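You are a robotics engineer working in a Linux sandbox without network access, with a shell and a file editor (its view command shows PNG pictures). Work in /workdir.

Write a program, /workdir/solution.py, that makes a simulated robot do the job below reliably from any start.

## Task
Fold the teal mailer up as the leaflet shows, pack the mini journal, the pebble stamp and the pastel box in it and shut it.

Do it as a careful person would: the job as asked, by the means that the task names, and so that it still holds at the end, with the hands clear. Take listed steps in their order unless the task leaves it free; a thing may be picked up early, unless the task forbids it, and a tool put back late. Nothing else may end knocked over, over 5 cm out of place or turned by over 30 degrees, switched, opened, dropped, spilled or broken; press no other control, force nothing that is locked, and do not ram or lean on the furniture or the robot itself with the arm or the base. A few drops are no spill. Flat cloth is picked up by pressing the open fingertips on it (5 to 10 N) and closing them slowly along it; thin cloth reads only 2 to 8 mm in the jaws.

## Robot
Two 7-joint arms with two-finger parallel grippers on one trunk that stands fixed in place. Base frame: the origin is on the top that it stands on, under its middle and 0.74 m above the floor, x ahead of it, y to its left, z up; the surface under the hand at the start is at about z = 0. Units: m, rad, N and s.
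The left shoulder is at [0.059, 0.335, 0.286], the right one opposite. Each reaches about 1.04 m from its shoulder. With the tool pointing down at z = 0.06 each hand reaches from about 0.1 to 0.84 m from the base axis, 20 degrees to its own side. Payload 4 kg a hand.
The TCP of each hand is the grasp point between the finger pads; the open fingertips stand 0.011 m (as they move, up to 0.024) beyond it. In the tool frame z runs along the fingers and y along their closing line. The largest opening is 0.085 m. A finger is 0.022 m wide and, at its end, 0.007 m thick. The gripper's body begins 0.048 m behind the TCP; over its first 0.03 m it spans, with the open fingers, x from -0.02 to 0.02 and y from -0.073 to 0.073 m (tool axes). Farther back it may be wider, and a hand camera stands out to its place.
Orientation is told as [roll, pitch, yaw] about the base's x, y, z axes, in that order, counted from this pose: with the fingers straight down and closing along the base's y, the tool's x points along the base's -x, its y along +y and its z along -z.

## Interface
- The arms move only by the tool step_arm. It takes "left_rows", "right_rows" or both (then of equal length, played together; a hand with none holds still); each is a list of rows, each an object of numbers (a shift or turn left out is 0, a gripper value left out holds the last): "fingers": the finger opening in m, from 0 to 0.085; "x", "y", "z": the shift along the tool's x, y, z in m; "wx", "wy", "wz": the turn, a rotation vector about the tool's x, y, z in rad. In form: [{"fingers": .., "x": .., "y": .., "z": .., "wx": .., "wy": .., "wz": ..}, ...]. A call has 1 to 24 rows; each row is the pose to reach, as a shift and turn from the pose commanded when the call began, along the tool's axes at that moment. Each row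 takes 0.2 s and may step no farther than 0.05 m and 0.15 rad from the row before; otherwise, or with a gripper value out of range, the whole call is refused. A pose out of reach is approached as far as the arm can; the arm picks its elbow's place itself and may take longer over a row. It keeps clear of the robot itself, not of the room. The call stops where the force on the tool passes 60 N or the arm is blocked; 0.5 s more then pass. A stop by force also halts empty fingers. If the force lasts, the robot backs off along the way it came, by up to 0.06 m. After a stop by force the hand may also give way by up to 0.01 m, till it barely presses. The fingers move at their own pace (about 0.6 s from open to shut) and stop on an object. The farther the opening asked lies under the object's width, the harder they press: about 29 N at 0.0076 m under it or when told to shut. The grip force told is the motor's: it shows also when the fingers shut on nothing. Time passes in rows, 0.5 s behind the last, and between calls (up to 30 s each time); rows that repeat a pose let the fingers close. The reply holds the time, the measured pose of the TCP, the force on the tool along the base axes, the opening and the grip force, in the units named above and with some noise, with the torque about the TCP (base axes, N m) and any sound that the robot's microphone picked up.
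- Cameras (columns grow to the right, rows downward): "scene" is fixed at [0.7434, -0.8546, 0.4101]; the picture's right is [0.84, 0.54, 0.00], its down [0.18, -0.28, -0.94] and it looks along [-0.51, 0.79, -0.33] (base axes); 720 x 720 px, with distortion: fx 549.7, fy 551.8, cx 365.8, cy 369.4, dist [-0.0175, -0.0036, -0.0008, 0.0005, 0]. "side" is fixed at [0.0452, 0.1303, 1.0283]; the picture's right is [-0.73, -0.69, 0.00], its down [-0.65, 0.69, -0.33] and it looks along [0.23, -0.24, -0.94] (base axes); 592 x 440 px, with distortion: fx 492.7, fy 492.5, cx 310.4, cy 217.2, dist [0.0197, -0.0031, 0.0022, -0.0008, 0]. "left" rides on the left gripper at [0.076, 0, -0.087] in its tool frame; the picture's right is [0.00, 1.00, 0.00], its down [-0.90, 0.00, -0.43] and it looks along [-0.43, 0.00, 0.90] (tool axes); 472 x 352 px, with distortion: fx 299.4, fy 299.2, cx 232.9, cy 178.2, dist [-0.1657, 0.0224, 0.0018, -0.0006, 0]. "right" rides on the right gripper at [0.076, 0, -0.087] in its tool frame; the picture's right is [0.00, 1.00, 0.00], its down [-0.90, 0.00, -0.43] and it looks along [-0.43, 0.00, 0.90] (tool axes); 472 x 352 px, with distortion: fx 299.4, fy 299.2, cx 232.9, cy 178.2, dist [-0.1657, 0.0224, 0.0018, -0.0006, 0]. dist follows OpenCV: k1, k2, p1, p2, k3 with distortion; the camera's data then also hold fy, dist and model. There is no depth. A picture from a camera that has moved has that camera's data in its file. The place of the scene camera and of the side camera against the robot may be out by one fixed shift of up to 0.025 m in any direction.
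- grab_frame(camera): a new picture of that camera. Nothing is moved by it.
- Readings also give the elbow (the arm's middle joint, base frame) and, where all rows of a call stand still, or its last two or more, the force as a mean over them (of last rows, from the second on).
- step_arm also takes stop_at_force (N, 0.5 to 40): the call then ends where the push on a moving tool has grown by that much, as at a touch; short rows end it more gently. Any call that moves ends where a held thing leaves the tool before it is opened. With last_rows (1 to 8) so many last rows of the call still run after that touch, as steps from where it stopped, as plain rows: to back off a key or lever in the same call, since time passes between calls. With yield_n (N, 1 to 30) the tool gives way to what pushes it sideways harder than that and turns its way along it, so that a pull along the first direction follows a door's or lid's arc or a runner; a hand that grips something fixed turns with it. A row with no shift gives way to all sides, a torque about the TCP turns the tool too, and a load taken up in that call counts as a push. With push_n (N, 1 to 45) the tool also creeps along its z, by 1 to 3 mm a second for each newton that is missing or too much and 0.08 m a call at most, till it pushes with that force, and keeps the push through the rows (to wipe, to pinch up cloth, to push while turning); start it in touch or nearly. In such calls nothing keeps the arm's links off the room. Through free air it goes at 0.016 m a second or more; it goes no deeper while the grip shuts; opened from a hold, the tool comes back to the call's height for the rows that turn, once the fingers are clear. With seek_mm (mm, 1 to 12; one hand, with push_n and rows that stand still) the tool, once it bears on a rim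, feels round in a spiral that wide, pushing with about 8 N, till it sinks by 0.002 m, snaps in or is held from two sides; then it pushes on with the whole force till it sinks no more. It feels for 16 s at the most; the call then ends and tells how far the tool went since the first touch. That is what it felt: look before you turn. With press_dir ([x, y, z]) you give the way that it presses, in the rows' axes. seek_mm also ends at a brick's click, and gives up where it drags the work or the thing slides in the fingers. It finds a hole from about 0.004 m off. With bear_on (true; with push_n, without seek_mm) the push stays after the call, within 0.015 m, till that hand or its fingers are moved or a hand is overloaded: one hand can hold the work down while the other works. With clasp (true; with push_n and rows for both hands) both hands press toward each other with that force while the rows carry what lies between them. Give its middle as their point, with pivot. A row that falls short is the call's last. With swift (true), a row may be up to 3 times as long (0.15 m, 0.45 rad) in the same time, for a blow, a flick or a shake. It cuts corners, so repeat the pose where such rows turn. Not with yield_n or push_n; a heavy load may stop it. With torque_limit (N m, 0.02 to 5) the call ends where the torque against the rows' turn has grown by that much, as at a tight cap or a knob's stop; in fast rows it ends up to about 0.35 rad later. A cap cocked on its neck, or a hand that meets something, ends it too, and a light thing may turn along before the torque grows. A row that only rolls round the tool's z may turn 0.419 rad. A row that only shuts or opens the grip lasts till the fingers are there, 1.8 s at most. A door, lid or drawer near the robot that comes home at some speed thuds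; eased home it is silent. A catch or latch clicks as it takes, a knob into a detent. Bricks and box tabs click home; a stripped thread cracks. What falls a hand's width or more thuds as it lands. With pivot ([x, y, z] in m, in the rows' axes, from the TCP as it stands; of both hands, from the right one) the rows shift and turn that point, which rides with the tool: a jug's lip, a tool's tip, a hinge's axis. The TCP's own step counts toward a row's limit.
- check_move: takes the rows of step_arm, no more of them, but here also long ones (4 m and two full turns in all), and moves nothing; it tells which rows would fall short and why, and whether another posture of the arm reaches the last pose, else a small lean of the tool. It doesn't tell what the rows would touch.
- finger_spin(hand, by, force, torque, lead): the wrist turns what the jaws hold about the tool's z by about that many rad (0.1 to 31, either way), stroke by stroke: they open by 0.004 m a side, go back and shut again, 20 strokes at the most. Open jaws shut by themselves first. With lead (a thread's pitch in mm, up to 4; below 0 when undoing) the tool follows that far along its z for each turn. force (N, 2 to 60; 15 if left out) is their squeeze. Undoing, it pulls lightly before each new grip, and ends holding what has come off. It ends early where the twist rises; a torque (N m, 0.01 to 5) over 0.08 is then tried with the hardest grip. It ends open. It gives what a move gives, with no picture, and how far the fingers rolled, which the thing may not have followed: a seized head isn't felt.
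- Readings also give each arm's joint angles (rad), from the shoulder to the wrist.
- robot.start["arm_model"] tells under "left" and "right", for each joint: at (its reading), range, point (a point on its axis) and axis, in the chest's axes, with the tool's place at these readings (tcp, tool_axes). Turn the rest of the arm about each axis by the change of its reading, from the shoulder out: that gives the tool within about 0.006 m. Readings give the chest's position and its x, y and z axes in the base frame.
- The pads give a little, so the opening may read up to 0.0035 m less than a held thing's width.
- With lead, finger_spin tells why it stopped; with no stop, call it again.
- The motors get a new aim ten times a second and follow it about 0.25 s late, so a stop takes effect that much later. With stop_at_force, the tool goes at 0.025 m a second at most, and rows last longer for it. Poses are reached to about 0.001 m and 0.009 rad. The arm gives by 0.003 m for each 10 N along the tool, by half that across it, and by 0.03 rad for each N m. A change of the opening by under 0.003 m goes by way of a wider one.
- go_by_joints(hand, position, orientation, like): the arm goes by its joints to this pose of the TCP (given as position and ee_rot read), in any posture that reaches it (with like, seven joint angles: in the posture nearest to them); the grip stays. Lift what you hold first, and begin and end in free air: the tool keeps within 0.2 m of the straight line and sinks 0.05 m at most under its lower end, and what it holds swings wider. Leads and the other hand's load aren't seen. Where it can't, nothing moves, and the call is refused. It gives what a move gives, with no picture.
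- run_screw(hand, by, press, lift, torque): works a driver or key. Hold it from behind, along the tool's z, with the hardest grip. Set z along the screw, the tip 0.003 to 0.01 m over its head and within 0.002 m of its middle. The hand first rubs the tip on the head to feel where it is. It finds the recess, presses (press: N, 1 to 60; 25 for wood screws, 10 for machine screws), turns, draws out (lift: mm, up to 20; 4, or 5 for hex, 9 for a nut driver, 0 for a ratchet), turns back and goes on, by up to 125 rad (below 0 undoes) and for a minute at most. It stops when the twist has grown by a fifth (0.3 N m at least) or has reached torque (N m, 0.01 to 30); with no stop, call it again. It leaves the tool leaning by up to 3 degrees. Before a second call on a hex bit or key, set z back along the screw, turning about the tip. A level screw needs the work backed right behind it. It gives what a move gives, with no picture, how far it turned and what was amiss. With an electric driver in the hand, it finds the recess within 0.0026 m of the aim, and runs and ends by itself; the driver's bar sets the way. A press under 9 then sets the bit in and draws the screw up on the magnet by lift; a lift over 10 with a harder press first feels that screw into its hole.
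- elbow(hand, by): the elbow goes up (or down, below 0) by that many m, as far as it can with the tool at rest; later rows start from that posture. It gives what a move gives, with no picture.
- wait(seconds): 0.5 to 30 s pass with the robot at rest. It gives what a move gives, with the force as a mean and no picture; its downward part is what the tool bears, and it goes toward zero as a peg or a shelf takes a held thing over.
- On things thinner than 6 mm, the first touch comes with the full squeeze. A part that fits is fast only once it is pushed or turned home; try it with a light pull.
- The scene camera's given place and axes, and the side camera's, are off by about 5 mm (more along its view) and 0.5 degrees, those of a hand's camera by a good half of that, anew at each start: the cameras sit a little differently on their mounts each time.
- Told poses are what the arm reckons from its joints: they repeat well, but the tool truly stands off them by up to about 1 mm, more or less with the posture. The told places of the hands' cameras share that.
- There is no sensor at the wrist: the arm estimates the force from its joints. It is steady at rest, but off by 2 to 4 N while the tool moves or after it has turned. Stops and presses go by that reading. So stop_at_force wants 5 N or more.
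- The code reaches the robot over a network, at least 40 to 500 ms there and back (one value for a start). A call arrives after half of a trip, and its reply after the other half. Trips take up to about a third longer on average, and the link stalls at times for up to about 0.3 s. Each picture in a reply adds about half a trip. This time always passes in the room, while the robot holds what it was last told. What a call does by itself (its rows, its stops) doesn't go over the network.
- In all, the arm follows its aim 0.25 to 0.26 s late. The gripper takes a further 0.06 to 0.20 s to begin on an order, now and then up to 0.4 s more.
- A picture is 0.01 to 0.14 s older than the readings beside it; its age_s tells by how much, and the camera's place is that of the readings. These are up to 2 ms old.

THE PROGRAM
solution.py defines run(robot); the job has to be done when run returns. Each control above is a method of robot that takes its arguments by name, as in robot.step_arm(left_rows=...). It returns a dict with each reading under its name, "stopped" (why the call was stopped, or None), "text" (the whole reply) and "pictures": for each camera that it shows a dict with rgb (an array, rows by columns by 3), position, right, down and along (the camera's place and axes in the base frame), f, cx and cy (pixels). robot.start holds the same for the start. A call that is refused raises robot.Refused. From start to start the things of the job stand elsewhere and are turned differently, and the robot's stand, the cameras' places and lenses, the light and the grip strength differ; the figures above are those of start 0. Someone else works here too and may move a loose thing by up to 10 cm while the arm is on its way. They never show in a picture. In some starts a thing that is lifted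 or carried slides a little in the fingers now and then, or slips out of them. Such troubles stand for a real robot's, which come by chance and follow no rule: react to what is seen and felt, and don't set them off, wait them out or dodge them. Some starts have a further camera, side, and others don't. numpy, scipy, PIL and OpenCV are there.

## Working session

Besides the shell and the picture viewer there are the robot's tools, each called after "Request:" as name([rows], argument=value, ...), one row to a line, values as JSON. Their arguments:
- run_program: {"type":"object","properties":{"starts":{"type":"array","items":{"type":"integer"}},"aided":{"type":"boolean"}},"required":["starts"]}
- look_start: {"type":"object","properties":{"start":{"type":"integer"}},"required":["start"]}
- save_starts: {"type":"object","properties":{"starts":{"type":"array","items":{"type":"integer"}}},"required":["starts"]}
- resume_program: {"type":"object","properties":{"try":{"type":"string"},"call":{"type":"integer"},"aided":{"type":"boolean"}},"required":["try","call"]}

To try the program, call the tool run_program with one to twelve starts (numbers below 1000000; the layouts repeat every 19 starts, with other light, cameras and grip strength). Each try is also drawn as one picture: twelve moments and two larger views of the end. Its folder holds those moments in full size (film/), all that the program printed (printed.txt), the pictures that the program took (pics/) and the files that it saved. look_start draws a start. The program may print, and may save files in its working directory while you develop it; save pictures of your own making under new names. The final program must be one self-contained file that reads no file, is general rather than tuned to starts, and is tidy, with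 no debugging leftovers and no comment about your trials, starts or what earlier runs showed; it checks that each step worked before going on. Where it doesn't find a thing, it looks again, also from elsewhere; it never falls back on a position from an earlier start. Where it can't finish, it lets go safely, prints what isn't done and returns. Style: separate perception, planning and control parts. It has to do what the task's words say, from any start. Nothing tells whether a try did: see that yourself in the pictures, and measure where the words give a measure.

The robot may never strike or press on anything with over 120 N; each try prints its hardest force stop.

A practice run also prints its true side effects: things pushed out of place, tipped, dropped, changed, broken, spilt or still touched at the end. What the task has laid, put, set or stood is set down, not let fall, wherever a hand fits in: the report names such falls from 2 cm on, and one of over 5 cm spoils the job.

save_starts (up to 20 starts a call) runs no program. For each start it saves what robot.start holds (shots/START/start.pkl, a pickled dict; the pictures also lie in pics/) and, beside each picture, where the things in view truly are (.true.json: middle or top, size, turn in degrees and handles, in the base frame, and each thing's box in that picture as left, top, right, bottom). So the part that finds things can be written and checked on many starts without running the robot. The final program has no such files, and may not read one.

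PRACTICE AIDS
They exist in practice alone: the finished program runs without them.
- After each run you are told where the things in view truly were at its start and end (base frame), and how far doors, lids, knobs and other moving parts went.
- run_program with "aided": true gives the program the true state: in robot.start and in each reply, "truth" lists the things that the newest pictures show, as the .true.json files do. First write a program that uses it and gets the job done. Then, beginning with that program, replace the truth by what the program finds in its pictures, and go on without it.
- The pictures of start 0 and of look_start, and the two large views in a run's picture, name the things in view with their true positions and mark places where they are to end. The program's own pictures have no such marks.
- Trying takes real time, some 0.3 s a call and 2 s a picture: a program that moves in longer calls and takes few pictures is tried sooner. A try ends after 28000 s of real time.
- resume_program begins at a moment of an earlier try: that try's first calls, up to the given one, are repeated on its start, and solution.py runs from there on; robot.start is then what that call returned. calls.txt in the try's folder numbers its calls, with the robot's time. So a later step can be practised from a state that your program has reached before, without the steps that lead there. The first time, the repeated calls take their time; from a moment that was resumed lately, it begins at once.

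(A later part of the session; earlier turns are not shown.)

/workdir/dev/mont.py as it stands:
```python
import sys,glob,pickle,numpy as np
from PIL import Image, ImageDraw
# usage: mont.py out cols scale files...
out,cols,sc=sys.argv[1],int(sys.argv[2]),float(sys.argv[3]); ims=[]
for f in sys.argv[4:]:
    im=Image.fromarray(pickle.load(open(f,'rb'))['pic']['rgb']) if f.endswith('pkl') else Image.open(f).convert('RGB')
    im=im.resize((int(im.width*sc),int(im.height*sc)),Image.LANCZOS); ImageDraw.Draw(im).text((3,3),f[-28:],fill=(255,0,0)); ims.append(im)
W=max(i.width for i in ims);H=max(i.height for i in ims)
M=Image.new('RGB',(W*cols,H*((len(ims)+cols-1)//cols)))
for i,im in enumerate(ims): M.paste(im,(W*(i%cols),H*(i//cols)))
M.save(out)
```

```bash
cd /workdir; cat src/f_rig.py src/g_hands.py src/h_eyes.py
```

```text
# ======================================================================
# Control: the robot's calls
# ======================================================================

ROW_TIME = 0.2
ROW_TURN = 0.14
ROWS_PER_CALL = 24
OPENING_STEP = 0.0034
TOUCH = 7.0
LEAST_SOFTNESS = 0.00022


def rows_between(start, goal):
    turn = turn_between(start.tool, goal.tool)
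    count = int(np.ceil(max(norm(goal.tcp - start.tcp) / goal.pace, norm(turn) / ROW_TURN,
                            abs(goal.opening - start.opening) / 0.03, 0.5)))
    return [Key(start.tcp + (goal.tcp - start.tcp) * t, start.tool @ rotation(turn * t),
                start.opening + (goal.opening - start.opening) * t) for t in np.arange(1, count + 1) / count]


class Rig:
    """Turns keys into calls and keeps the newest readings."""

    def __init__(self, robot):
        self.robot, self.reading, self.heard = robot, robot.start, ""
        self.loaded = None
        chest = np.array(robot.start["chest position"])
        self.arms = {hand: Arm(robot.start["arm_model"][hand], chest) for hand in HANDS}
        self.aim = {hand: Key(*self.pose(hand), self.opening(hand)) for hand in HANDS}

    def pose(self, hand):
        turn = Rotation.from_euler("xyz", self.reading[f"{hand}_ee_rot"]).as_matrix()
        return np.array(self.reading[f"{hand}_position"]), turn @ TOOL_AT_REST

    def joints(self, hand):
        return np.array(self.reading[f"{hand}_joint angles"])

    def opening(self, hand):
        return self.reading[f"{hand}_gripper_width"]

    def force(self, hand):
        return np.array(self.reading[f"{hand}_force"])

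    def give(self, hand):
        """How far a hand has been pushed off its aim."""
        return self.pose(hand)[0] - self.aim[hand].tcp

    def picture(self, camera):
        return self.robot.grab_frame(camera=camera)["pictures"][camera]

    def note(self, reply):
        self.reading = reply
        self.heard += reply["text"]
        return reply

    def take_aim_from_reading(self, hand):
        self.aim[hand] = Key(*self.pose(hand), self.aim[hand].opening)

    def play(self, hand, keys):
        """Go through keys in straight lines. Returns whether a touch ended the move early."""
        rows = []
        for goal in keys:
            if goal.push or goal.feel:
                self.send(hand, rows)
                rows = []
            leg = rows_between(rows[-1] if rows else self.aim[hand], goal)
            if goal.push:
                self.press(hand, goal)
            elif goal.feel:
                if self.send(hand, leg, stop_at_force=TOUCH):
                    return True
            elif goal.dwell > 1.5:
                self.send(hand, rows + leg)
                self.wait(goal.dwell - 1)
                rows = []
            else:
                rows += leg + leg[-1:] * round(goal.dwell / ROW_TIME)
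        return self.send(hand, rows)

    def press(self, hand, goal):
        """Go toward a key as far as it takes to press with its force, and follow the card as it yields."""
        for pause in np.array([0.2, 0.8]) * goal.dwell:
            for _ in range(5):
                force, way = norm(self.force(hand)), goal.tcp - self.aim[hand].tcp
                softness = norm(self.give(hand)) / force if force > 2 * TOUCH else LEAST_SOFTNESS
                advance = min((goal.push - force) * softness, norm(way), 0.012)
                if advance < 0.7 * MM:
                    break
                self.shift(hand, advance * unit(way), pace=4 * MM)
            if pause:
                self.wait(pause)

    def wait(self, seconds):
        self.note(self.robot.wait(seconds=float(seconds)))

    def send(self, hand, rows, **feeling):
        while rows:
            start, batch = self.aim[hand], rows[:ROWS_PER_CALL]
            reply = self.note(self.robot.step_arm(**{f"{hand}_rows": [self.row(start, k) for k in batch]}, **feeling))
            self.aim[hand], done = batch[-1], len(batch)
            if reply["stopped"] or "out of reach" in reply["text"]:
                number = re.search(r"row (\d+)", reply["stopped"] or reply["text"])
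                done = min(int(number[1]), done) if number else done
                self.aim[hand] = Key(*self.pose(hand), batch[done - 1].opening)
                if norm(self.force(other(hand))) < 2 * TOUCH:
                    self.take_aim_from_reading(other(hand))
                if "left the tool" not in (reply["stopped"] or ""):
                    if reply["stopped"] and feeling:
                        return True
                elif self.loaded != hand:
                    return self.play(hand, [replace(k, pace=0.045, dwell=0) for k in rows[done - 1:]])
                raise Setback(reply["stopped"] or f"out of the {hand} hand's reach")
            rows = rows[done:]
        return False

    @staticmethod
    def row(start, goal):
        change = np.r_[start.tool.T @ (goal.tcp - start.tcp), turn_between(start.tool, goal.tool)]
        fingers = min(round(goal.opening / OPENING_STEP) * OPENING_STEP, WIDE_OPEN * MM)
        return dict(zip(("x", "y", "z", "wx", "wy", "wz"), change.tolist()), fingers=fingers)

    def open(self, hand, opening):
        if abs(self.aim[hand].opening - opening) > MM:
            self.play(hand, [Key(self.aim[hand].tcp, self.aim[hand].tool, opening, dwell=0.4)])

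    def shift(self, hand, by, **more):
        aim = self.aim[hand]
        self.play(hand, [Key(aim.tcp + by, aim.tool, aim.opening, **more)])

    def swing(self, hand, goal):
        """A straight move of the joints, in pieces short enough to keep the robot on that line."""
        start = self.joints(hand)
        for joints in np.linspace(start, goal, 2 + int(norm((goal - start) * JOINT_WEIGHTS)))[1:]:
            tcp, tool = self.arms[hand].forward(joints)[:2]
            orientation = Rotation.from_matrix(tool @ TOOL_AT_REST).as_euler("xyz")
            try:
                self.note(self.robot.go_by_joints(hand=hand, position=tcp.tolist(), orientation=orientation.tolist(),
                                                  like=joints.tolist()))
            except self.robot.Refused:
                if norm(joints - self.joints(hand)) < 0.5:
                    self.play(hand, [Key(tcp, tool, self.aim[hand].opening)])
                else:
                    self.swing(hand, (joints + self.joints(hand)) / 2)
                    self.swing(hand, joints)
            self.take_aim_from_reading(hand)
            if self.reading["stopped"]:
                raise Setback(f"the {hand} hand: {self.reading['stopped']}")


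# ======================================================================
# Control: moving the two hands past each other
# ======================================================================

class Hands:
    """Brings the hands to the beginnings of their strokes without touching anything."""

    def __init__(self, rig, planner, world):
        self.rig, self.planner, self.world = rig, planner, world
        self.holding = None

    def hold(self, move):
        self.holding = replace(move, keys=[k.placed(self.world.mailer.place) for k in move.keys])
        self.rig.play(move.hand, self.holding.keys)
        if norm(self.rig.force(move.hand)) < move.keys[-1].push / 3:
            raise Setback("the card gives way under the holding hand")

    def brace(self, point):
        """Tense the holding hand, across its lean, against a push that is to come from a point."""
        tcp, tool = self.rig.pose(self.holding.hand)
        self.rig.shift(self.holding.hand, 0.008 * (unit(point - tcp) @ tool[:, 1]) * tool[:, 1], pace=3 * MM, dwell=0.4)

    def work(self, hand, keys):
        """Make a stroke. If it breaks off, the hand leaves along it, so as not to catch on the card."""
        try:
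            if self.rig.play(hand, keys):
                raise Setback(f"the {hand} hand met something on its way")
        except Setback:
            with contextlib.suppress(Setback):
                if self.holding:
                    self.rig.play(self.holding.hand, self.holding.keys[-1:])
                self.rig.play(hand, way_out(keys, self.rig.aim[hand]))
            raise

    def release(self):
        """Open round a thing that has been set down, and draw the fingers off it."""
        hand, self.rig.loaded = self.rig.loaded, None
        tcp, tool = self.rig.pose(hand)
        opening = min(self.rig.opening(hand) + 0.005, WIDE_OPEN * MM)
        self.rig.play(hand, [Key(tcp, tool, opening, dwell=0.8), Key(tcp + 0.025 * Z, tool, opening, SLOW * MM),
                             Key(tcp + 0.12 * Z, tool, opening)])

    def let_go(self):
        if self.holding:
            move, self.holding = self.holding, None
            self.rig.play(move.hand, [replace(move.keys[1], pace=SLOW * MM, dwell=0.4), move.keys[0]])

    def back_off(self):
        """Let go of whatever the hands touch and lift them clear, the holding hand last."""
        if self.rig.loaded and self.rig.opening(self.rig.loaded) > self.rig.aim[self.rig.loaded].opening + 0.005:
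            with contextlib.suppress(Setback):
                self.rig.shift(self.rig.loaded, (0.02 - self.rig.pose(self.rig.loaded)[0][2]) * Z, pace=0.004, feel=True)
                self.release()
        self.rig.loaded = None
        for hand in sorted(HANDS, key=lambda hand: bool(self.holding and self.holding.hand == hand)):
            with contextlib.suppress(Setback):
                if self.holding and self.holding.hand == hand:
                    self.let_go()
                tcp, tool = self.rig.pose(hand)
                if norm(self.world.mailer.points() - tcp).min() < 0.06 or tcp[2] < 0.1:
                    if self.rig.opening(hand) > self.rig.aim[hand].opening + 0.002:
                        self.rig.open(hand, min(self.rig.opening(hand) + 0.012, WIDE_OPEN * MM))
                    self.rig.shift(hand, 0.05 * (Z - tool[:, 2]))

    def parking_postures(self, hand):
        """Postures in which an arm is drawn in and high above the table."""
        arm = self.rig.arms[hand]
        outward = np.sign(arm.shoulder[1])
        ways = np.array([heading(outward * angle) for angle in (0, 35, 70, -30, 105, -60)])
        joints, balls, room = arm.postures(arm.shoulder * [1, 1, 0] + 0.35 * ways + 0.36 * Z,
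                                           np.array([upright(way) for way in ways]), np.zeros(1))
        return joints[np.minimum(room + 0.02, self.planner.clearance(hand, balls)) > AMPLE]

    def park(self, hand, away_from, wanted=0.06):
        """Take an arm out of the way of the other one, whose coming postures are given as balls."""
        def gaps(postures):
            return np.minimum(gap_between_arms(self.rig.arms[hand].balls(postures), away_from).min(1), wanted)

        now, postures = self.rig.joints(hand), self.parking_postures(hand)
        if gaps(now[None])[0] < wanted:
            for joints in postures[np.argsort(0.002 * norm(postures - now) - gaps(postures))][:3]:
                with contextlib.suppress(Setback):
                    return self.bring({hand: joints})
            raise Setback(f"no way to park the {hand} hand")

    def withdraw(self):
        """Take both hands clear of the work."""
        self.back_off()
        for hand in HANDS:
            with contextlib.suppress(Setback):
                for joints in self.parking_postures(hand)[:1]:
                    self.bring({hand: joints})

    def bring(self, goals):
        """Move hands to postures, one after the other, parking one where it is in the way."""
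        legs = list(goals.items())
        orders = [legs, legs[::-1]][:len(legs)]
        for postures in itertools.zip_longest(*(self.parking_postures(other(hand)) for hand in goals)):
            for hand, joints in zip(goals, postures):
                if joints is not None:
                    orders.append([(other(hand), joints)] + sorted(legs, key=lambda leg: leg[0] != hand))
        card, now = self.world.mailer.points(), {hand: self.rig.joints(hand) for hand in HANDS}
        tight = min(ENOUGH, self.planner.gap(goals)) if len(goals) == 2 else ENOUGH
        for least_gap, order in itertools.product((AMPLE, tight), orders):
            at, moves = dict(now), []
            for hand, goal in order:
                if self.planner.gap(at | {hand: goal}) < least_gap:
                    break
                route = self.planner.route(hand, at[hand], goal, at[other(hand)], card)
                if route is None:
                    break
                at[hand] = goal
                moves += [(hand, joints) for joints in route]
            else:
                for hand, joints in moves:
                    if self.holding and self.holding.hand == hand:
                        self.let_go()
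                        return self.bring(goals)
                    self.rig.open(hand, 0.0)
                    self.rig.swing(hand, joints)
                return
        raise Setback("no free way for the hands")



# ======================================================================
# Control: looking
# ======================================================================

SURVEY_HEIGHT = 0.36
NEARBY = (0.13, 0.13, 0.7)
TELLING_AREA = 0.0008


@dataclass
class World:
    """What is known: the mailer as last seen, the angles that the finished steps leave, and the room."""
    mailer: Mailer = None
    room: Room = None
    expected: dict = field(default_factory=dict)


class Eyes:
    """Takes pictures, from other places where that is needed, and keeps the world up to date."""

    def __init__(self, rig, planner, hands, world):
        self.rig, self.planner, self.hands, self.world = rig, planner, hands, world
        self.fixed = [camera for camera in rig.robot.start["pictures"] if camera not in HANDS]
        self.mounts = {camera: np.zeros(6) for camera in (*self.fixed, *HANDS)}

    def look(self, *cameras):
        """Views from the named cameras, or from all."""
        shape = np.vstack([arm.outward_shape(self.rig.joints(hand), self.rig.opening(hand))
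                           for hand, arm in self.rig.arms.items()])
        views = [View(name, self.rig.picture(name), self.mounts[name], shape) for name in cameras or self.mounts]
        if self.rig.loaded:
            for view in views:
                view.overlook(np.append(self.rig.pose(self.rig.loaded)[0] - 0.015 * Z, 0.058))
        return views

    def look_at(self, point, distance, earlier=(), hands=HANDS):
        """A hand's view of a point, steep and unlike the earlier views; none if no hand gets there."""
        options = []
        for hand in hands:
            postures, slants = self.planner.viewpoints(hand, point, distance, self.world.mailer.points())
            for joints, slant in zip(postures, slants):
                across = self.rig.arms[hand].forward(joints)[1][:, 1]
                novelty = min([norm(across - view.axes[0]) for view in earlier if view.camera == hand], default=1)
                cost = slant / 15 + norm((joints - self.rig.joints(hand)) * JOINT_WEIGHTS) - 3 * novelty
                options.append((cost, hand, joints))
        for _, hand, joints in sorted(options, key=lambda option: option[0])[:4]:
            with contextlib.suppress(Setback):
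                self.hands.park(other(hand), self.rig.arms[hand].balls(joints)[None], 0.12)
                self.hands.bring({hand: joints})
                self.rig.open(hand, WIDE_OPEN * MM)
                return self.look(hand)
        return []

    def survey(self):
        """Find the flat mailer, calibrate the cameras on it and map the table."""
        views = self.look()
        for hand in HANDS:
            with contextlib.suppress(Setback):
                self.rig.shift(hand, max(0.0, SURVEY_HEIGHT - self.rig.pose(hand)[0][2]) * Z)
        views += self.look(*HANDS)
        self.calibrate(views)
        self.map_room(views, find_board(views, self.world.mailer.middle(), 0.65))
        for _ in range(3):
            close = self.look(*self.fixed)
            for hand, distance in itertools.product(HANDS, (0.48, 0.32, 0.45, 0.32)):
                close += self.look_at(self.world.mailer.middle(), distance, close, [hand])
            close += self.look(*self.fixed)
            views += close
            if self.calibrate(close):
                break
        else:
            raise GiveUp("the flat mailer wasn't found")
        self.map_room(views, self.world.room.board)
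        around = []
        for bearing in (90, 145, 215, 270):
            around += self.look_at(self.world.mailer.middle() + 0.38 * self.world.room.axes @ heading(bearing), 0.5)
        board = find_board(around[:2] + self.look(*self.fixed), self.world.mailer.middle(), 0.65)
        self.map_room(views + around, board)

    def calibrate(self, views):
        """Fit the flat mailer and the camera mounts together. Tells whether all views agree with the result."""
        for mount in self.mounts.values():
            mount[:] = 0
        mailer = Mailer(np.array([0.35, 0.0, 0.0]), {}).searched(views, (0.45, 0.7, np.pi))
        self.world.mailer = mailer = mailer.fitted(views, {}, self.mounts).fitted(views, {}, self.mounts)
        card, something_else = np.transpose([mailer.coverage([view]) for view in views])
        return card.sum() > 0.2 and np.all(something_else < 0.05 * card + 0.001)

    def map_room(self, views, board):
        self.world.room = self.planner.room = Room(views, self.world.mailer, board)

    def refit(self, views, folds, changed=()):
        """Fit the mailer anew, searching nearby if it has been moved. Tells whether it is seen well."""
        guess = replace(self.world.mailer, folds=self.world.mailer.folds | folds)
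        expected = self.world.expected | folds
        for search in (False, True):
            mailer = guess.searched(views, NEARBY) if search else guess
            if changed or search:
                mailer = mailer.fitted(views, expected)
            for crease in changed:
                mailer = mailer.with_best_angle(views, crease)
            mailer = mailer.fitted(views, expected | {crease: mailer.folds[crease] for crease in changed})
            if mailer.shows_in(views):
                self.world.mailer = mailer
                return True
        return False

    def track(self, folds=None, changed=()):
        """Measure the mailer, at need from elsewhere. Gives the views that showed it."""
        views = self.look()
        for attempt in range(4):
            if self.refit(views, folds or {}, changed if attempt < 2 else list(self.world.expected) + list(changed)):
                return views
            self.hands.let_go()
            views = views[-5:] + self.look_at(self.world.mailer.middle(), 0.42, views) + self.look(*self.fixed)
        raise Setback("the mailer doesn't show as it should")

    def shows_fold(self, step):
        """Whether the crease that a step works on stands where the step should leave it."""
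        crease, angle = next(iter(step.leaves.items()))
        before = {name: self.world.expected.get(name, 0) for name in step.leaves}
        undone = step.mishap or {crease: min(before[crease], angle - 45)}

        def looks_done(lead):
            mailer = self.world.mailer
            rival = replace(mailer, folds=mailer.folds | undone)
            return (mailer.folds[crease] >= angle - step.shortfall
                    and mailer.agreement(views) > rival.agreement(views) + lead)

        views = self.track(step.leaves, [crease])
        if looks_done(TELLING_AREA):
            return True
        for _ in range(2):
            views += self.look_at(self.world.mailer.middle(), 0.42, views)
        views += self.look(*self.fixed)
        self.refit(views, step.leaves, list(step.leaves))
        if looks_done(-TELLING_AREA):
            return True
        if not self.refit(views, before):
            self.refit(views, before, list(before))
        return False

    def find(self, thing, centres, radius):
        """The place of a thing, looked for round each of the centres in turn."""
        for centre in centres:
            views = self.look_at(centre * [1, 1, 0], 0.4)
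            place = find_thing(thing, views + self.look(*self.fixed), centre, radius, self.level_at)
            if place is not None:
                return place
        raise Setback(f"the {thing.name} doesn't show")

    def slip_in_hand(self, thing, tilt):
        """How far (mm, along the mailer's X) a thing held over the mailer sits off its place in the fingers."""
        axes, yaws = frame_of(self.world.mailer.place)[1], self.world.mailer.place[2] + np.array([-1, 1]) * np.pi / 2
        foot = self.rig.pose(self.rig.loaded)[0] - axes @ gripping(thing, tilt, 0).tcp
        place, score = best_match(thing, self.look(self.rig.loaded), foot, 0.025, yaws, 2, foot[2] + thing.height * MM)
        return (place - foot)[:2] @ axes[:2, 0] / MM if score > 0.25 else 0.0

    def level_at(self, place):
        return CARD * MM if lies_inside(self.world.mailer.relative(place)) else self.world.room.level_at(place)
```

```bash
cd /workdir; cat dev/mkres.py; cat dev/mk; ls dev; sed -n 1,200p dev/common.py 2>/dev/null | head -80
```

```text
"""build a solution.py that resumes a recorded run: python3 dev/mkres.py 022_start121 CALL NSTEPS [extra.py ...]"""
import sys,base64,zlib,os
exec(open('/workdir/dev/rp.py').read())
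name,call,nsteps=sys.argv[1],int(sys.argv[2]),int(sys.argv[3]); R=Run(name)
heads=[re.match(r'## (.*?)\s+call (\d+)',l).groups() for l in open(R.d+'/log.txt') if l.startswith('##')]
k=[int(c) for _,c in heads].index(call)+1
cache='/workdir/tmp/room_%s.pkl'%name
if os.path.exists(cache): room=pickle.load(open(cache,'rb'))
else:
    S=[r for b in R.batches(0) for r in b]; first=R.batches(1)[0]; mounts={r['camera']:r['mount'] for r in S+first}
    views=[R.view(r,mounts[r['camera']]) for r in S]; m=Mailer(*first[0]['belief'],0.0005)
    fixed=[v for v in views if v.camera not in HANDS]; nf=len({v.camera for v in fixed}); around=[v for v in views if v.camera in HANDS][-4:]
    rm=Room(views,m,find_board(around[:2]+fixed[-nf:],m.middle(),0.65)); room=dict(rm.__dict__); del room['distances']; room['mounts']=mounts; pickle.dump(room,open(cache,'wb'))
r=next(b for j in range(k,len(R.files)) for b in R.batches(j))[0]
def plain(x): return {k:plain(v) for k,v in x.items()} if isinstance(x,dict) else np.asarray(x).tolist() if x is not None else None
done=[]
for h,_ in heads[:k-1]:
    if h not in done and h!=heads[k-1][0]: done.append(h)
state=dict(room=plain(room),place=plain(r['belief'][0]),folds=plain(r['belief'][1]),expected=plain(r['expected']),done=done,nsteps=nsteps,start=records(R.files[0])[0])
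blob=base64.b64encode(zlib.compress(pickle.dumps(state))).decode()
src=''.join(open(f).read() for f in sorted(glob.glob('/workdir/src/[a-z]_*.py'))+['/workdir/dev/dbg.py','/workdir/dev/rec.py'])
src+='\nimport base64,zlib\nSTATE=pickle.loads(zlib.decompress(base64.b64decode(%r)))\n'%blob+open('/workdir/dev/res.py').read()+''.join(open(f).read() for f in sys.argv[4:])
open('/workdir/solution.py','w').write(src); compile(src,'s','exec'); print('resume at',heads[k-1],'done',len(done))
#!/bin/bash
cd /workdir; cat src/[a-z]_*.py dev/dbg.py "$@" > solution.py; python3 -c "import ast;ast.parse(open('solution.py').read())"
arm.py
calllog.py
dbg.py
e1.py
e2.py
e3.py
e4.py
e5.py
e6.py
e7.py
e8.py
e9.py
ed.py
ev.py
fake.py
lg
lg2.py
lib0.py
mass.py
mk
mkres.py
mont.py
off.py
rec.py
res.py
rooms.pkl
rooms.py
rowlog.py
rp.py
st.py
synth.py
ut.py
x0.py
x1.py
x_iron.py
```

```bash
cd /workdir; python3 dev/mont.py tmp/a.png 4 0.6 tmp/s_984_scene.png tmp/s_985_side.png tmp/s_986_left.png tmp/s_987_right.png; sed -n 972,998p runs/046_start1430/calls.txt | cut -c1-200
```

```text
972 1710.1 s grab_frame
973 1710.2 s grab_frame
974 1710.3 s grab_frame
975 1713.9 s step_arm
976 1716.0 s go_by_joints
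977 1719.1 s go_by_joints
978 1719.2 s grab_frame
979 1719.3 s grab_frame
980 1719.4 s grab_frame
981 1719.5 s grab_frame
982 1722.2 s step_arm
983 1723.4 s step_arm
984 1723.4 s grab_frame
985 1723.5 s grab_frame
986 1723.7 s grab_frame
987 1723.8 s grab_frame
988 1729.4 s step_arm
989 1731.2 s step_arm
990 1739.7 s wait
991 1741.1 s step_arm
992 1743.7 s step_arm
993 1743.7 s grab_frame
994 1743.8 s grab_frame
995 1743.9 s grab_frame
996 1744.0 s grab_frame
997 1746.9 s step_arm
998 1748.0 s go_by_joints
```

View /workdir/tmp/a.png

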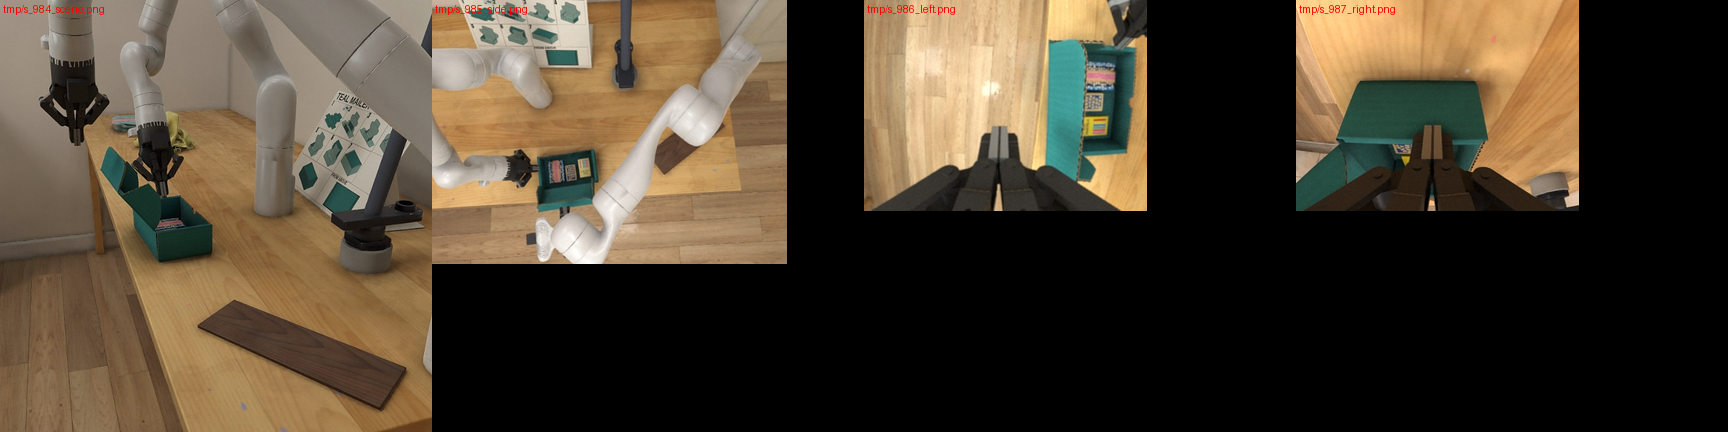

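```bash
cd /workdir; cat dev/res.py dev/dbg.py; cat dev/x_iron.py
```

```text
ARM_MODEL = STATE['start']['arm_model']
def resumed(robot):
    job = Job(robot); d = dict(STATE['room']); mounts = d.pop('mounts'); room = Room.__new__(Room)
    for k, v in d.items(): setattr(room, k, None if v is None else np.array(v))
    room.front = getattr(room, 'front', room.high[0] + .015)
    solid = np.arange(60) * CELL < room.heights[..., None]; solid[0, 0, 0] = True
    room.distances = np.float32(ndimage.distance_transform_edt(~solid) - ndimage.distance_transform_edt(solid)) * CELL
    job.world.room = job.planner.room = room; job.world.expected = STATE['expected']; job.world.mailer = Mailer(np.array(STATE['place']), STATE['folds'], 0.0005)
    job.eyes.fixed = [c for c in ('scene', 'side') if c in mounts]; job.eyes.mounts = {c: np.array(mounts[c]) for c in (*job.eyes.fixed, *HANDS)}
    return job
def go_on(job):
    steps = [s for s in folding_steps() if s.name not in STATE['done']]; n = STATE['nsteps']
    for number in range(min(n, len(steps))): job.persist(job.fold, steps[number:])
    if n > len(steps): job.pack_all()
    if n > len(steps) + 3: job.shut(); job.hands.withdraw()
def run(robot):
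    try: go_on(resumed(robot)); JOB.head('end'); JOB.eyes.look('scene'); JOB.rig.aided and print(JOB.rig.T.news(), JOB.items())
    except Exception: print(traceback.format_exc()[-900:])

# ---- dev only
import builtins, os, time, pickle, traceback
_log = open('log.txt', 'w'); T0 = time.time()
def print(*a, **k): builtins.print(*a, file=_log, flush=True)
np.set_printoptions(suppress=True, precision=3, linewidth=200)
def start_no():
    m = re.search(r'start(\d+)', os.getcwd()); return int(m.group(1)) if m else -1
def short(n): return {'lid':'lid','tuck flap':'tuck','front wall':'front','back wall':'back'}.get(n) or ''.join(w[0] for w in n.split())
def extra(text): return [l[:170] for l in text.split('\n') if not l.startswith(('left_', 'right_', 'chest', 'time')) and 'allow' not in l and 'stops so far' not in l and l.strip()]
class Truth:
    def __init__(s, rig):
        s.rig = rig; s.fresh = set(); s.folds = {}; s.place = None; s.things = {}; s.old = {}; s.n = 0; s.oldp = np.zeros(3); s.tilt = 0; s.take(rig.robot.start)
    def take(s, r):
        t = r.get('truth')
        if not t: return
        T = {x['name']: x for x in (t['things'] if isinstance(t, dict) else t)}; s.things.update(T)
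        for k, x in T.items():
            if 'now' in x and k.startswith('teal mailer '): s.folds[k[12:]] = x['now']; s.fresh.add(k[12:])
        if 'teal mailer' not in T: return
        m = T['teal mailer']; s.tilt = m.get('tilt'); A = []; Bp = []
        for k, q in {'front wall': .0565, 'back wall': -.0565, 'right outer wall': .0982j, 'left outer wall': -.0982j}.items():
            x = T.get('teal mailer ' + k)
            if x: A.append(q); Bp.append(complex(*x['pivot'][:2]))
        if m['size'][2] < .005: A.append(0); Bp.append(complex(*m['centre'][:2]))
        if len(A) < 2: return
        A = np.array(A); Bp = np.array(Bp); th = np.angle(((Bp - Bp.mean()) * (A - A.mean()).conj()).sum()); c = Bp.mean() - A.mean() * np.exp(1j * th)
        s.place = np.array([c.real, c.imag, th])
    def look(s, cams=('side', 'scene'), tag=''):
        for c in cams:
            try: r = s.rig.robot.grab_frame(camera=c)
            except s.rig.robot.Refused: continue
            s.take(r); p = r['pictures'][c]
            d = np.append(s.place[:2], .06) - p['position']; z = d @ p['along']; u = (p['cx'] + p['f'] * (d @ p['right']) / z, p['cy'] + p['f'] * (d @ p['down']) / z); w = int(p['f'] * .46 / z)
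            im = cv2.resize(cv2.getRectSubPix(np.ascontiguousarray(p['rgb']), (w, w), tuple(map(float, u))), (360, 360), interpolation=cv2.INTER_CUBIC)
            cv2.imwrite('%s%03d_%s.jpg' % (c[:2], s.n, tag), im[:, :, ::-1])
        s.n += 1
    def points(s): return to_world(s.place, card_points(s.folds))
    def news(s):
        ch = {k: v for k, v in s.folds.items() if abs(v - s.old.get(k, 0)) > 1.4}; s.old.update(ch); out = ' '.join('%s=%.0f' % (short(k), v) for k, v in ch.items())
        if np.abs((s.place - s.oldp) * [1, 1, .1]).max() > .0015: s.oldp = s.place; out += ' BOX %.0f %.0f %.1f' % (*s.place[:2] * 1000, np.degrees(s.place[2]))
        return out + (' tilt%s' % s.tilt if s.tilt else '')
class Counter:
    def __init__(s, robot): s.r = robot; s.n = 0; s.start = dict(robot.start); s.start.setdefault('pictures', {}); s.start.setdefault('arm_model', ARM_MODEL); s.Refused = robot.Refused
    def __getattr__(s, k):
        def f(**a):
            out = getattr(s.r, k)(**a); s.n += 1; return out
        return f
def status(rig, T, hand, tag):
    R = frame_of(T.place)[1]
    print(' %-5s' % tag, 'n%d t%.0f' % (rig.robot.n, rig.reading['time']), 'give', (R.T @ rig.give(hand) * 1000).round().astype(int), 'F', (R.T @ rig.reading[hand + '_force']).round().astype(int), 'w%.0f' % (rig.opening(hand) * 1000), T.news(), *extra(rig.heard.replace('time:', '\ntime:'))); rig.heard = ''
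def marked(rig, T, hand, keys):
    part = []
    for k in keys:
        part.append(k)
        if k.mark or k is keys[-1]:
            rig.play(hand, part); part = []; T.look(tag=k.mark or 'end'); status(rig, T, hand, k.mark or 'end')
class FakeRoom:
    def __init__(s, place): s.o, s.R = frame_of(place)
    def clearance(s, b):
        q = (b - s.o) @ s.R; d = np.maximum(np.abs(q - [-.49, 0, 0]) - [.08, .23, .26], 0)
        return np.minimum(norm(d), q[..., 0] + .6).astype(np.float32)
ARM_MODEL = {'left': {'at': [-0.09407, 0.5962, -0.7456, 1.44443, 0.41068, 1.25856, 2.45446], 'range': [[-3.05433, 3.05433], [-2.19911, 2.19911], [-3.05433, 3.05433], [0.03491, 2.53073], [-3.05433, 3.05433], [-2.04204, 2.04204], [-3.05433, 3.05433]], 'point': [[0.06, 0.33, -0.1283], [0.0595, 0.3354, 0.0], [0.1765, 0.3528, 0.1741], [0.291, 0.3589, 0.3506], [0.4409, 0.2274, 0.2895], [0.5185, 0.163, 0.2572], [0.5186, 0.1625, 0.0897]], 'axis': [[0.0, 0.0, -1.0], [-0.094, 0.9956, 0.0], [0.559, 0.0528, 0.8275], [0.4899, 0.7842, -0.3809], [0.7341, -0.6067, -0.305], [0.6369, 0.7709, -0.0007], [0.0014, -0.002, -1.0]], 'slides': [False, False, False, False, False, False, False], 'tcp': [0.5188, 0.1623, -0.0523], 'tool_axes': [[-1.0, 0.0033, -0.0014], [0.0033, 1.0, -0.002], [0.0014, -0.002, -1.0]]}, 'right': {'at': [-0.22148, 0.30229, -0.80983, 1.59418, 0.22305, 1.33989, 2.52514], 'range': [[-3.05433, 3.05433], [-2.19911, 2.19911], [-3.05433, 3.05433], [0.03491, 2.53073], [-3.05433, 3.05433], [-2.04204, 2.04204], [-3.05433, 3.05433]], 'point': [[0.06, -0.33, -0.1283], [0.0588, -0.3352, 0.0], [0.1185, -0.3552, 0.2009], [0.1763, -0.3637, 0.4031], [0.3385, -0.2411, 0.357], [0.4225, -0.1812, 0.3329], [0.4226, -0.1809, 0.1655]], 'axis': [[0.0, 0.0, 1.0], [0.2196, 0.9756, 0.0], [-0.2904, 0.0654, -0.9547],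 [-0.523, 0.8246, 0.2156], [-0.7943, -0.5633, 0.2276], [-0.5784, 0.8157, 0.0002], [-0.0009, -0.0009, 1.0]], 'slides': [False, False, False, False, False, False, False], 'tcp': [0.4227, -0.1808, 0.0234], 'tool_axes': [[-1.0, -0.0003, -0.0009], [-0.0003, 1.0, 0.0009], [0.0009, 0.0009, -1.0]]}}
class Hands(Hands):
    def work(s, hand, keys):
        T = s.rig.T; R = frame_of(T.place)[1]; edge = Edge(-Y, SIDE_CREASE, 0, 0, 1)
        def go(tag, *ks): Rig.__mro__[1].play(s.rig, hand, JOB.placed(ks)); T.look(tag=tag); status(s.rig, T, hand, tag)
        s.rig.play(hand, keys[:6])
        for out in (-28, -25, -22, -32):
            go('%d_20' % out, edge.at(out + 1, 58, pace=4), edge.at(out, 34, push=22))
            go('%d_32' % out, edge.at(out, 34, push=32))
            go('%d_42' % out, edge.at(out, 30, push=42))
            go('up', edge.at(-20, 75, pace=SLOW), edge.at(10, 95))
            s.rig.play(hand, keys[3:6])
        s.rig.play(hand, keys[-2:])
```

```bash
cd /workdir; ls -d runs/0[34]* | tail -42 | tr '\n' ' '; for d in runs/04[0-5]*; do echo $d $(wc -l < $d/calls.txt) $(grep -m1 '^##' $d/log.txt) $(stat -c %y $d/log.txt | cut -c12-19); done; sed -n 1,113p src/a_head.py | grep -n "^[A-Z_, ]* = "; grep -n "^[A-Z_, ]* = " src/b_models.py; grep -n -A6 "def fingertip_lead" src/*.py
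```

```text
runs/034_start849 runs/034_start871 runs/034_start886 runs/034_start899 runs/034_start912 runs/034_start936 runs/034_start958 runs/034_start980 runs/035_start849 runs/036_start1008 runs/036_start1028 runs/036_start1049 runs/036_start1074 runs/036_start1097 runs/036_start1117 runs/036_start1138 runs/036_start1158 runs/036_start1171 runs/036_start1191 runs/036_start1203 runs/036_start1219 runs/037_start1158 runs/038_start1158 runs/039_start1158 runs/040_start1158 runs/041_start1158 runs/042_start1158 runs/043_start1158 runs/044_start1158 runs/045_start1158 runs/046_start1312 runs/046_start1334 runs/046_start1359 runs/046_start1380 runs/046_start1405 runs/046_start1406 runs/046_start1430 runs/046_start1451 runs/046_start1471 runs/046_start1491 runs/046_start1512 runs/046_start1536 runs/040_start1158 266 ## prise the front wall call 0 t247 real 3 13:18:15
runs/041_start1158 178 ## end call 91 t362 real 350 13:26:26
runs/042_start1158 125 ## end call 38 t320 real 183 13:31:35
runs/043_start1158 184 ## end call 97 t368 real 239 13:37:06
runs/044_start1158 109 ## end call 22 t294 real 69 13:39:56
runs/045_start1158 111 ## end call 24 t300 real 104 13:42:37
25:HANDS = ("left", "right")
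26:MM = 0.001
27:X, Y, Z = np.eye(3)
5:CARD = 3.0
6:HALF_DEPTH = 56.5
7:WALL = 63.0
8:EAR_CREASE = 95.0
9:SIDE_CREASE = 98.2
10:WALL_TOP = 6.9
11:INNER_WALL = 60.4
12:LID = 110.0
13:WING_CREASE = 87.2
14:TUCK = 56.0
15:SIDES = {1: "right", -1: "left"}
63:PANELS = blank_panels()
64:CREASES = [name for name in PANELS if name != "floor"]
94:FINGER_HALF_WIDTH = 11.0
95:FINGER_THICKNESS = 7.0
96:WIDE_OPEN = 85.0
97:TOOL_AT_REST = np.diag([-1.0, 1.0, -1.0])
98:HAND_BALLS = np.array([
102:FINGER_BALLS = [(0.003, 0.012, 0.019), (0.008, -0.01, 0.021), (0.015, -0.035, 0.025)]
103:ARM_RADII = np.r_[HAND_BALLS[:, 3], [0.055, 0.048, 0.048, 0.065], [0.055] * 3]
104:STAND = [((0, 0, 0), (0, 0, 0.05), 0.048), ((-0.07, 0, 0.085), (0.04, 0, 0.085), 0.04),
106:BASE_RADIUS = 0.05
src/b_models.py:109:def fingertip_lead(opening):
src/b_models.py-110-    """How far (mm) the fingertips stand beyond the TCP at an opening (mm)."""
src/b_models.py-111-    return np.sqrt(57.5 ** 2 - (opening / 2 - 5.7) ** 2) - 33.0
src/b_models.py-112-
src/b_models.py-113-
src/b_models.py-114-class Arm:
src/b_models.py-115-    """Kinematics of one arm."""
```

```bash
cd /workdir; for f in $(grep -l "## shut the lid" runs/0[234]*/log.txt); do n=$(grep -n "## shut the lid" $f | head -1 | cut -d: -f1); echo "$f $(grep -o 'BOX [-0-9 .]*' <(head -$n $f) | tail -1) $(grep -o 'front=[-0-9]*' <(head -$n $f) | tail -1) $(grep -o 'back=[-0-9]*' <(head -$n $f) | tail -1) $(grep -o 'tuck=[-0-9]*' <(head -$n $f) | tail -1) | $(sed -n "$((n+1)),$((n+7))p" $f | grep -v '^##' | sed 's/fit [0-9.]* //; s/d0\.[0-9]//' | tr -s ' ' | tr '\n' ' ' | cut -c1-200)"; done
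```

```text
runs/021_start21/log.txt BOX 427 -264 36.2 front=90 back=88 tuck=58 |  margin 29 right  [1.8 1.5 0. ] |   [2. 1.6 0.2] |   .press give [-1 -3 3] w63  [2.3 2.2 0.2] | tuck=87 lid=92 back=90  VERDICT True 90 true 92.2 The mailer is folded, packed and shut. 
runs/021_start33/log.txt BOX 458 166 -44.0 front=87 back=90 tuck=58 |  margin 29 right  [ 1.3 -0. -0.2] |   [ 1.2 -0.3 -0.2] lfe:79/90 |   .press give [-1 1 4] w62  [ 1.9 0. -0.2] lbe:78/90 | lwt=89 lid=91 tuck=88 BOX 458 164 -44.0  VERDICT True 89 true 91.2 The mailer 
runs/022_start182/log.txt BOX 421 208 7.6  front=88 back=85 tuck=56 |  margin 30 right  [-1.5 -0.7 -0.4] | BOX 421 207 8.5  [-1.6 -0.3 -0.5] |   [-1.1 -0.3 -0.3] | back=91 lid=91 tuck=88  VERDICT True 86 true 91.2 The mailer is folded, packed and shut. 
runs/022_start222/log.txt BOX 374 -285 -28.4 front=89 back=88 tuck=57 |  margin 27 right  [0.9 0.1 0.3] |   [ 1. -0.1 0.3] |   [ 1. -0.4 0.2] | back=91 lid=91 tuck=88 BOX 376 -288 -27.6  VERDICT True 90 true 91.2 The mailer is folded, packed and shut. 
runs/022_start38/log.txt BOX 381 -274 -4.6 front=90 back=90 tuck=57 |  margin 19 left  [ 0.8 -0.6 -0.1] |   [ 0.9 -0.8 -0.1] |   [ 1. -0.5 -0.4] | lid=91 tuck=88  VERDICT True 89 true 91.2 The mailer is folded, packed and shut. 
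runs/022_start79/log.txt BOX 386 204 10.7 front=90 back=85 tuck=57 |  margin 30 right  [ 0.3 -1.6 0.3] |   [ 0.4 -1.7 0.2] |   [-1. -2.3 -0.2] | back=91 lid=91 tuck=88  VERDICT True 94 true 91.2 The mailer is folded, packed and shut. 
runs/022_start99/log.txt BOX 443 -204 41.0 front=90 back=85 tuck=58 |  margin 29 right  [-1.1 1.3 0.1] |   [-0.7 1.6 0. ] |   [-1.5 1.5 0.3] | tuck=84 lid=95 back=87  VERDICT True 90 true 95.1 The mailer is folded, packed and shut. 
runs/028_start290/log.txt BOX 316 -296 -10.9 front=90 back=85 tuck=58 |  margin 27 left  [-2.5 -1.3 0.1] |   H39/12  [-2.3 -1.6 0.2] |   [-0.5 0.2 -0.2] | back=91 lid=91 tuck=88  VERDICT True 89 true 91.2 The mailer is folded, packed and shut. 
runs/028_start363/log.txt BOX 336 -315 -152.7 front=91 back=88 tuck=59 |  margin 22 left  [ 0.6 -1.4 -0.2] |   H36/13  [ 1.4 -2. 0. ] | tilt1  [ 0.6 -1.9 -0. ] | tuck=88 back=91 lid=91 front=89  VERDICT True 89 true 91.2 The mailer is folded, packed and shut. 
runs/033_start553/log.txt BOX 402 -275 29.7 front=90 back=85 tuck=57 |  margin 28 right  [-1.6 -0.3 0. ] |   H31/16  [-1.2 -0. -0.1] |   [-2.6 1.4 -0.4] | tuck=84 back=88 lid=95  VERDICT True 88 true 94.9 The mailer is folded, packed and shut. 
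runs/033_start593/log.txt BOX 411 -224 36.3 front=90 back=90 tuck=58 |  margin 28 right  [-1.5 0.2 -0.1] |   H30/15  [-1.3 0.3 -0.3] |   [-2.2 -0.4 -0.2] | tuck=88 lid=92 liw=88  VERDICT True 89 true 91.8 The mailer is folded, packed and shut. 
runs/033_start614/log.txt BOX 365 -293 -8.7 front=89 back=86 tuck=58 |  margin 11 right  [-1.6 -0.2 0.4] |   H24/14  [-1.2 -0.8 0.3] |   [-0.3 0.1 0.2] | tuck=88 lid=91 llw=89 back=91 BOX 369 -296 -7.8  VERDICT True 86 true 91.2 The mailer is folded, packed and shut. 
runs/033_start675/log.txt BOX 404 -220 37.8 front=89 back=90 tuck=58 |  margin 28 right  [1.3 0.3 0.6] |   H29/15  [1.4 0.2 0.4] |   [1.1 0.9 0. ] | tuck=87 lid=92  VERDICT True 90 true 92.1 The mailer is folded, packed and shut. 
runs/033_start696/log.txt BOX 372 259 7.4 front=89 back=86 tuck=56 |  margin 30 right  [-1.2 1.6 0.6] |   H35/13  [-1.1 1.9 0.6] |   [-0.4 0.6 0.2] | tuck=88 lid=91 back=91  VERDICT True 90 true 91.2 The mailer is folded, packed and shut. 
runs/033_start759/log.txt BOX 314 -88 -177.4 front=90 back=85 tuck=58 |  margin 19 right  [-0.5 1.4 -0.1] |   H37/12  [-0.6 1.1 -0.1] | BOX 313 -90 -177.6  [-3. 1.4 0.1] | back=91 lid=92 tuck=88  VERDICT True 89 true 91.7 The mailer is folded, packed and shut. 
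runs/034_start782/log.txt BOX 346 284 8.2 front=89 back=85 tuck=56 |  margin 29 right  [-2.5 -1.1 0.2] rbe:79/90 |   H38/15  [-2.2 -1.1 0.1] rbe:78/90 |   [-0.6 -1.1 0.5] | front=85 back=91 lid=91 tuck=88 BOX 348 283 8.4  VERDICT True 87 true 91.2 The mailer is folded,
runs/034_start805/log.txt BOX 368 -270 -8.7 front=91 back=85 tuck=58 |  margin 24 left  [-0.8 1.3 0.1] |   H35/14  [-0.5 1.1 0.2] |   [0.3 1.9 0. ] | tuck=88 lid=91 back=91 front=86  VERDICT True 85 true 91.2 The mailer is folded, packed and shut. 
runs/034_start826/log.txt BOX 330 222 164.8 front=90 back=86 tuck=58 |  margin 29 right  [-0.5 0.2 0.1] |   H34/12  [-0.2 -0.2 -0. ] |   [-0.1 -0.7 0.1] | back=91 lid=91 tuck=88  VERDICT True 89 true 91.2 The mailer is folded, packed and shut. 
runs/034_start871/log.txt BOX 323 -238 -162.5 front=89 back=85 tuck=60 |  margin 30 left  [-0.7 -0.8 -0.5] |   H35/12  [ 0.6 -0.6 0.2] |   [ 0.1 -0.8 -0.1] | tuck=88 lid=91 back=91 liw=88  VERDICT True 86 true 91.2 The mailer is folded, packed and shut. 
runs/034_start899/log.txt BOX 350 -285 -7.9 front=90 back=85 tuck=57 |  margin 23 left  [-1.7 -0.6 0.3] |   H36/12  [-1.7 -1.1 0.3] lbe:78/90 |   [ 0.2 -1.2 0. ] | tuck=100 lid=78 back=91 BOX 364 -287 -15.3  VERDICT True 78 true 77.8 The mailer is folded, packed and shut
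runs/034_start912/log.txt BOX 367 -244 -6.0 front=90 back=85 tuck=57 |  margin 29 left  [-1. 1.5 0.3] lbe:79/90 |   H37/13  [-0.9 1.5 0.4] lbe:79/90 |   [ 0.6 1.1 -0. ] | front=87 back=91 lid=91 tuck=88 BOX 374 -243 -8.4  VERDICT True 85 true 91.2 The mailer is folded, p
runs/034_start936/log.txt BOX 265 -110 -118.7 front=90 back=86 tuck=57 |  margin 29 left  [-0.9 -0.9 0.1] |   H35/13  [-1. -1. 0.2] |   [-0.9 -1.4 -0.2] | back=91 lid=91 tuck=88  VERDICT True 85 true 91.2 The mailer is folded, packed and shut. 
runs/034_start958/log.txt BOX 396 -217 -6.8 front=90 back=88 tuck=57 |  margin 29 left  [-2. 0.2 0.1] |   H35/14  [-1.8 0.3 0.3] |   [ 0.2 0.2 -0.3] lfe:79/90 | front=85 liw=87 back=91 lid=91 tuck=88 BOX 399 -216 -7.7  VERDICT True 86 true 91.2 The mailer is folded, pack
runs/034_start980/log.txt BOX 354 265 9.8 front=90 back=85 tuck=57 |  margin 30 right  [-0.5 -1.5 -0. ] |   H36/14  [-0.5 -1.1 -0. ] |   [-1. -1.5 -0. ] | tuck=88 back=91 lid=91  VERDICT True 86 true 91.2 The mailer is folded, packed and shut. 
runs/036_start1028/log.txt BOX 364 -213 48.1 front=90 back=90 tuck=58 |  margin 28 right  [2. 0.1 0.6] |   H33/14  [ 2. -0.3 0.3] |   [ 0.1 -0.5 0.1] | lid=92 tuck=88 BOX 365 -215 48.3  VERDICT True 89 true 91.8 The mailer is folded, packed and shut. 
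runs/036_start1097/log.txt BOX 475 160 -44.2 front=90 back=87 tuck=57 |  margin 29 right  [-0.7 0.2 0.3] |   H26/14  [-0.7 0.5 0.3] |   [-1.7 -1.3 -0.1] | back=91 lid=91 tuck=88 BOX 477 159 -44.0  VERDICT True 94 true 91.2 The mailer is folded, packed and shut. 
runs/036_start1117/log.txt BOX 387 235 152.9 front=90 back=85 tuck=58 |  margin 29 right  [-2.6 -0.8 0.3] | rbe=90  H33/14  [-2.3 -0.8 0.4] |   [-1.2 0.3 0.2] | front=85 back=91 lid=91 tuck=88  VERDICT True 88 true 91.2 The mailer is folded, packed and shut. 
runs/036_start1138/log.txt BOX 396 -238 -8.7 front=89 back=85 tuck=57 |  margin 27 left  [-1.1 -0.1 -0. ] |   H37/14  [-1.2 -0.6 -0. ] |   [-0.4 0.8 -0.1] | back=91 lid=91 tuck=88  VERDICT True 88 true 91.2 The mailer is folded, packed and shut. 
runs/036_start1158/log.txt BOX 284 -114 177.7 front=90 back=85 tuck=57 |  margin 14 right  [-1.2 -0.2 -0. ] |   H37/15  [-1.3 0. -0.3] | lbe=91  [-1.8 0.4 0.2] | back=88 lid=94 tuck=85  VERDICT True 91 true 94.3 The mailer is folded, packed and shut. 
runs/036_start1171/log.txt BOX 366 259 9.3 front=89 back=85 tuck=59 |  margin 30 right  [-0.3 -2.1 -0.1] |   H36/13  [-0.4 -1.9 -0.3] |   [-0.3 -2.1 -0.1] | front=87 tuck=88 lid=91 back=91  VERDICT True 86 true 91.2 The mailer is folded, packed and shut. 
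runs/036_start1191/log.txt BOX 352 -275 -12.1 front=88 back=85 tuck=56 |  margin 18 right  [-0.7 -3.2 -0.3] | rfe=90  H26/17  [-0.6 -3.1 -0.2] | BOX 354 -277 -12.9  [-0.6 -2.8 -0.3] | back=91 lid=91 tuck=88  VERDICT True 87 true 91.2 The mailer is folded, packed and shut. 
runs/036_start1203/log.txt BOX 367 -267 -7.3 front=90 back=87 tuck=59 |  margin 28 left  [-1.5 1.7 0.4] |   H37/14  [-1.7 1.7 0.3] |   [-0.2 1.9 0.1] | tuck=88 lid=91 back=91 front=88  VERDICT True 85 true 91.2 The mailer is folded, packed and shut. 
runs/036_start1219/log.txt BOX 332 262 161.7 front=89 back=86 tuck=59 |  margin 29 right  [0.1 1.4 0.3] |   H36/14  [0.4 0.1 0.1] | tilt1  [0.1 1.4 0.1] | back=91 lid=91 tuck=88  VERDICT True 89 true 91.2 The mailer is folded, packed and shut. 
runs/046_start1359/log.txt BOX 363 -187 -163.8 front=90 back=85 tuck=58 |  margin 4 left  SLIDE from [ 0.363 -0.185 -2.863]  [-1.5 -1.3 -0.4] |   [-1.8 -1.5 -1.1] | BOX 341 -201 -161.8  SLID to [ 0.343 -0.199 -2.844] t1821  margin 30 left  [-0.9 -1.5 -0.4] |  
runs/046_start1380/log.txt BOX 395 236 8.7 front=89 back=85 tuck=58 |  margin 28 right  [-0.1 -2.2 0.2] |   H37/15  [-0. -1.6 0.2] |   [-0.6 -2. -0.1] | tuck=88 lid=91 back=91  VERDICT True 84 true 91.2 The mailer is folded, packed and shut. 
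runs/046_start1405/log.txt BOX 277 -105 179.6 front=90 back=85 tuck=58 |  margin 10 right  [-0.2 0.7 0.2] |   H40/13  [-0.2 0.9 0.2] |   [-0.6 1.1 0.2] | back=89 lid=94 tuck=86 BOX 277 -107 178.9  VERDICT True 90 true 93.5 The mailer is folded, packed and shut. 
runs/046_start1406/log.txt BOX 406 -226 -6.3 front=91 back=85 tuck=56 |  margin 29 left  [-0.5 1.4 0.3] llw:107/92 |   H38/14  [-0.5 1. 0.3] llw:115/92 |   [ 1.5 0.4 -0.1] | front=89 back=91 lid=91 tuck=88  VERDICT True 89 true 91.2 The mailer is folded, packed and shut. 
runs/046_start1430/log.txt BOX 348 -223 -174.6 front=91 back=87 tuck=59 |  margin 26 left  [ 0.9 -0.2 -0.3] |   H36/14  [ 1.3 0.2 -0.2] |   [ 1.7 0.7 -0.2] tuck:111/48 | back=91 lid=53 tuck=48  L  L 
runs/046_start1451/log.txt BOX 414 -216 46.8 front=90 back=90 tuck=58 |  margin 29 right  [0.9 0.8 0.5] |   H30/14  [0.8 0.6 0.3] |   [-0.2 0.3 -0.1] | tuck=88 lid=91 BOX 415 -218 46.8  VERDICT True 88 true 91.2 The mailer is folded, packed and shut. 
runs/046_start1471/log.txt BOX 387 -238 -9.0 front=90 back=85 tuck=57 |  margin 29 left  [-0.9 1.6 0.1] |   H36/15  [-1.4 2. 0.4] |   [ 1.5 1.6 -0.2] | front=85 back=91 lid=91 tuck=88 BOX 390 -238 -10.0  VERDICT True 85 true 91.2 The mailer is folded, packed and shut. 
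runs/046_start1491/log.txt BOX 350 216 167.6 front=90 back=87 tuck=59 |  margin 29 right  [-0.3 -0.2 -0.1] |   H35/15  [-0.1 -0.9 -0. ] |   [-0.7 -0.1 0.4] | back=91 lid=91 tuck=88 rfe=90  VERDICT True 89 true 91.2 The mailer is folded, packed and shut. 
runs/046_start1512/log.txt BOX 381 241 7.6 front=89 back=87 tuck=56 |  margin 30 right  [ 0.9 -1.6 -0.2] |   H37/14  [ 1. -1.7 -0.3] |   [ 1.4 -1.2 -0.5] rfe:79/90 | front=85 back=91 lid=91 tuck=88  VERDICT True 90 true 91.2 The mailer is folded, packed and shut. 
runs/046_start1536/log.txt BOX 424 -230 32.9 front=89 back=87 tuck=57 |  margin 28 right  [ 1. -0.2 0.1] |   H27/16  [ 0.8 -0. -0.1] |   [1.4 0.8 0.2] | tuck=88 back=91 lid=91 BOX 437 -225 37.0  VERDICT True 89 true 91.2 The mailer is folded, packed and shut. 
```

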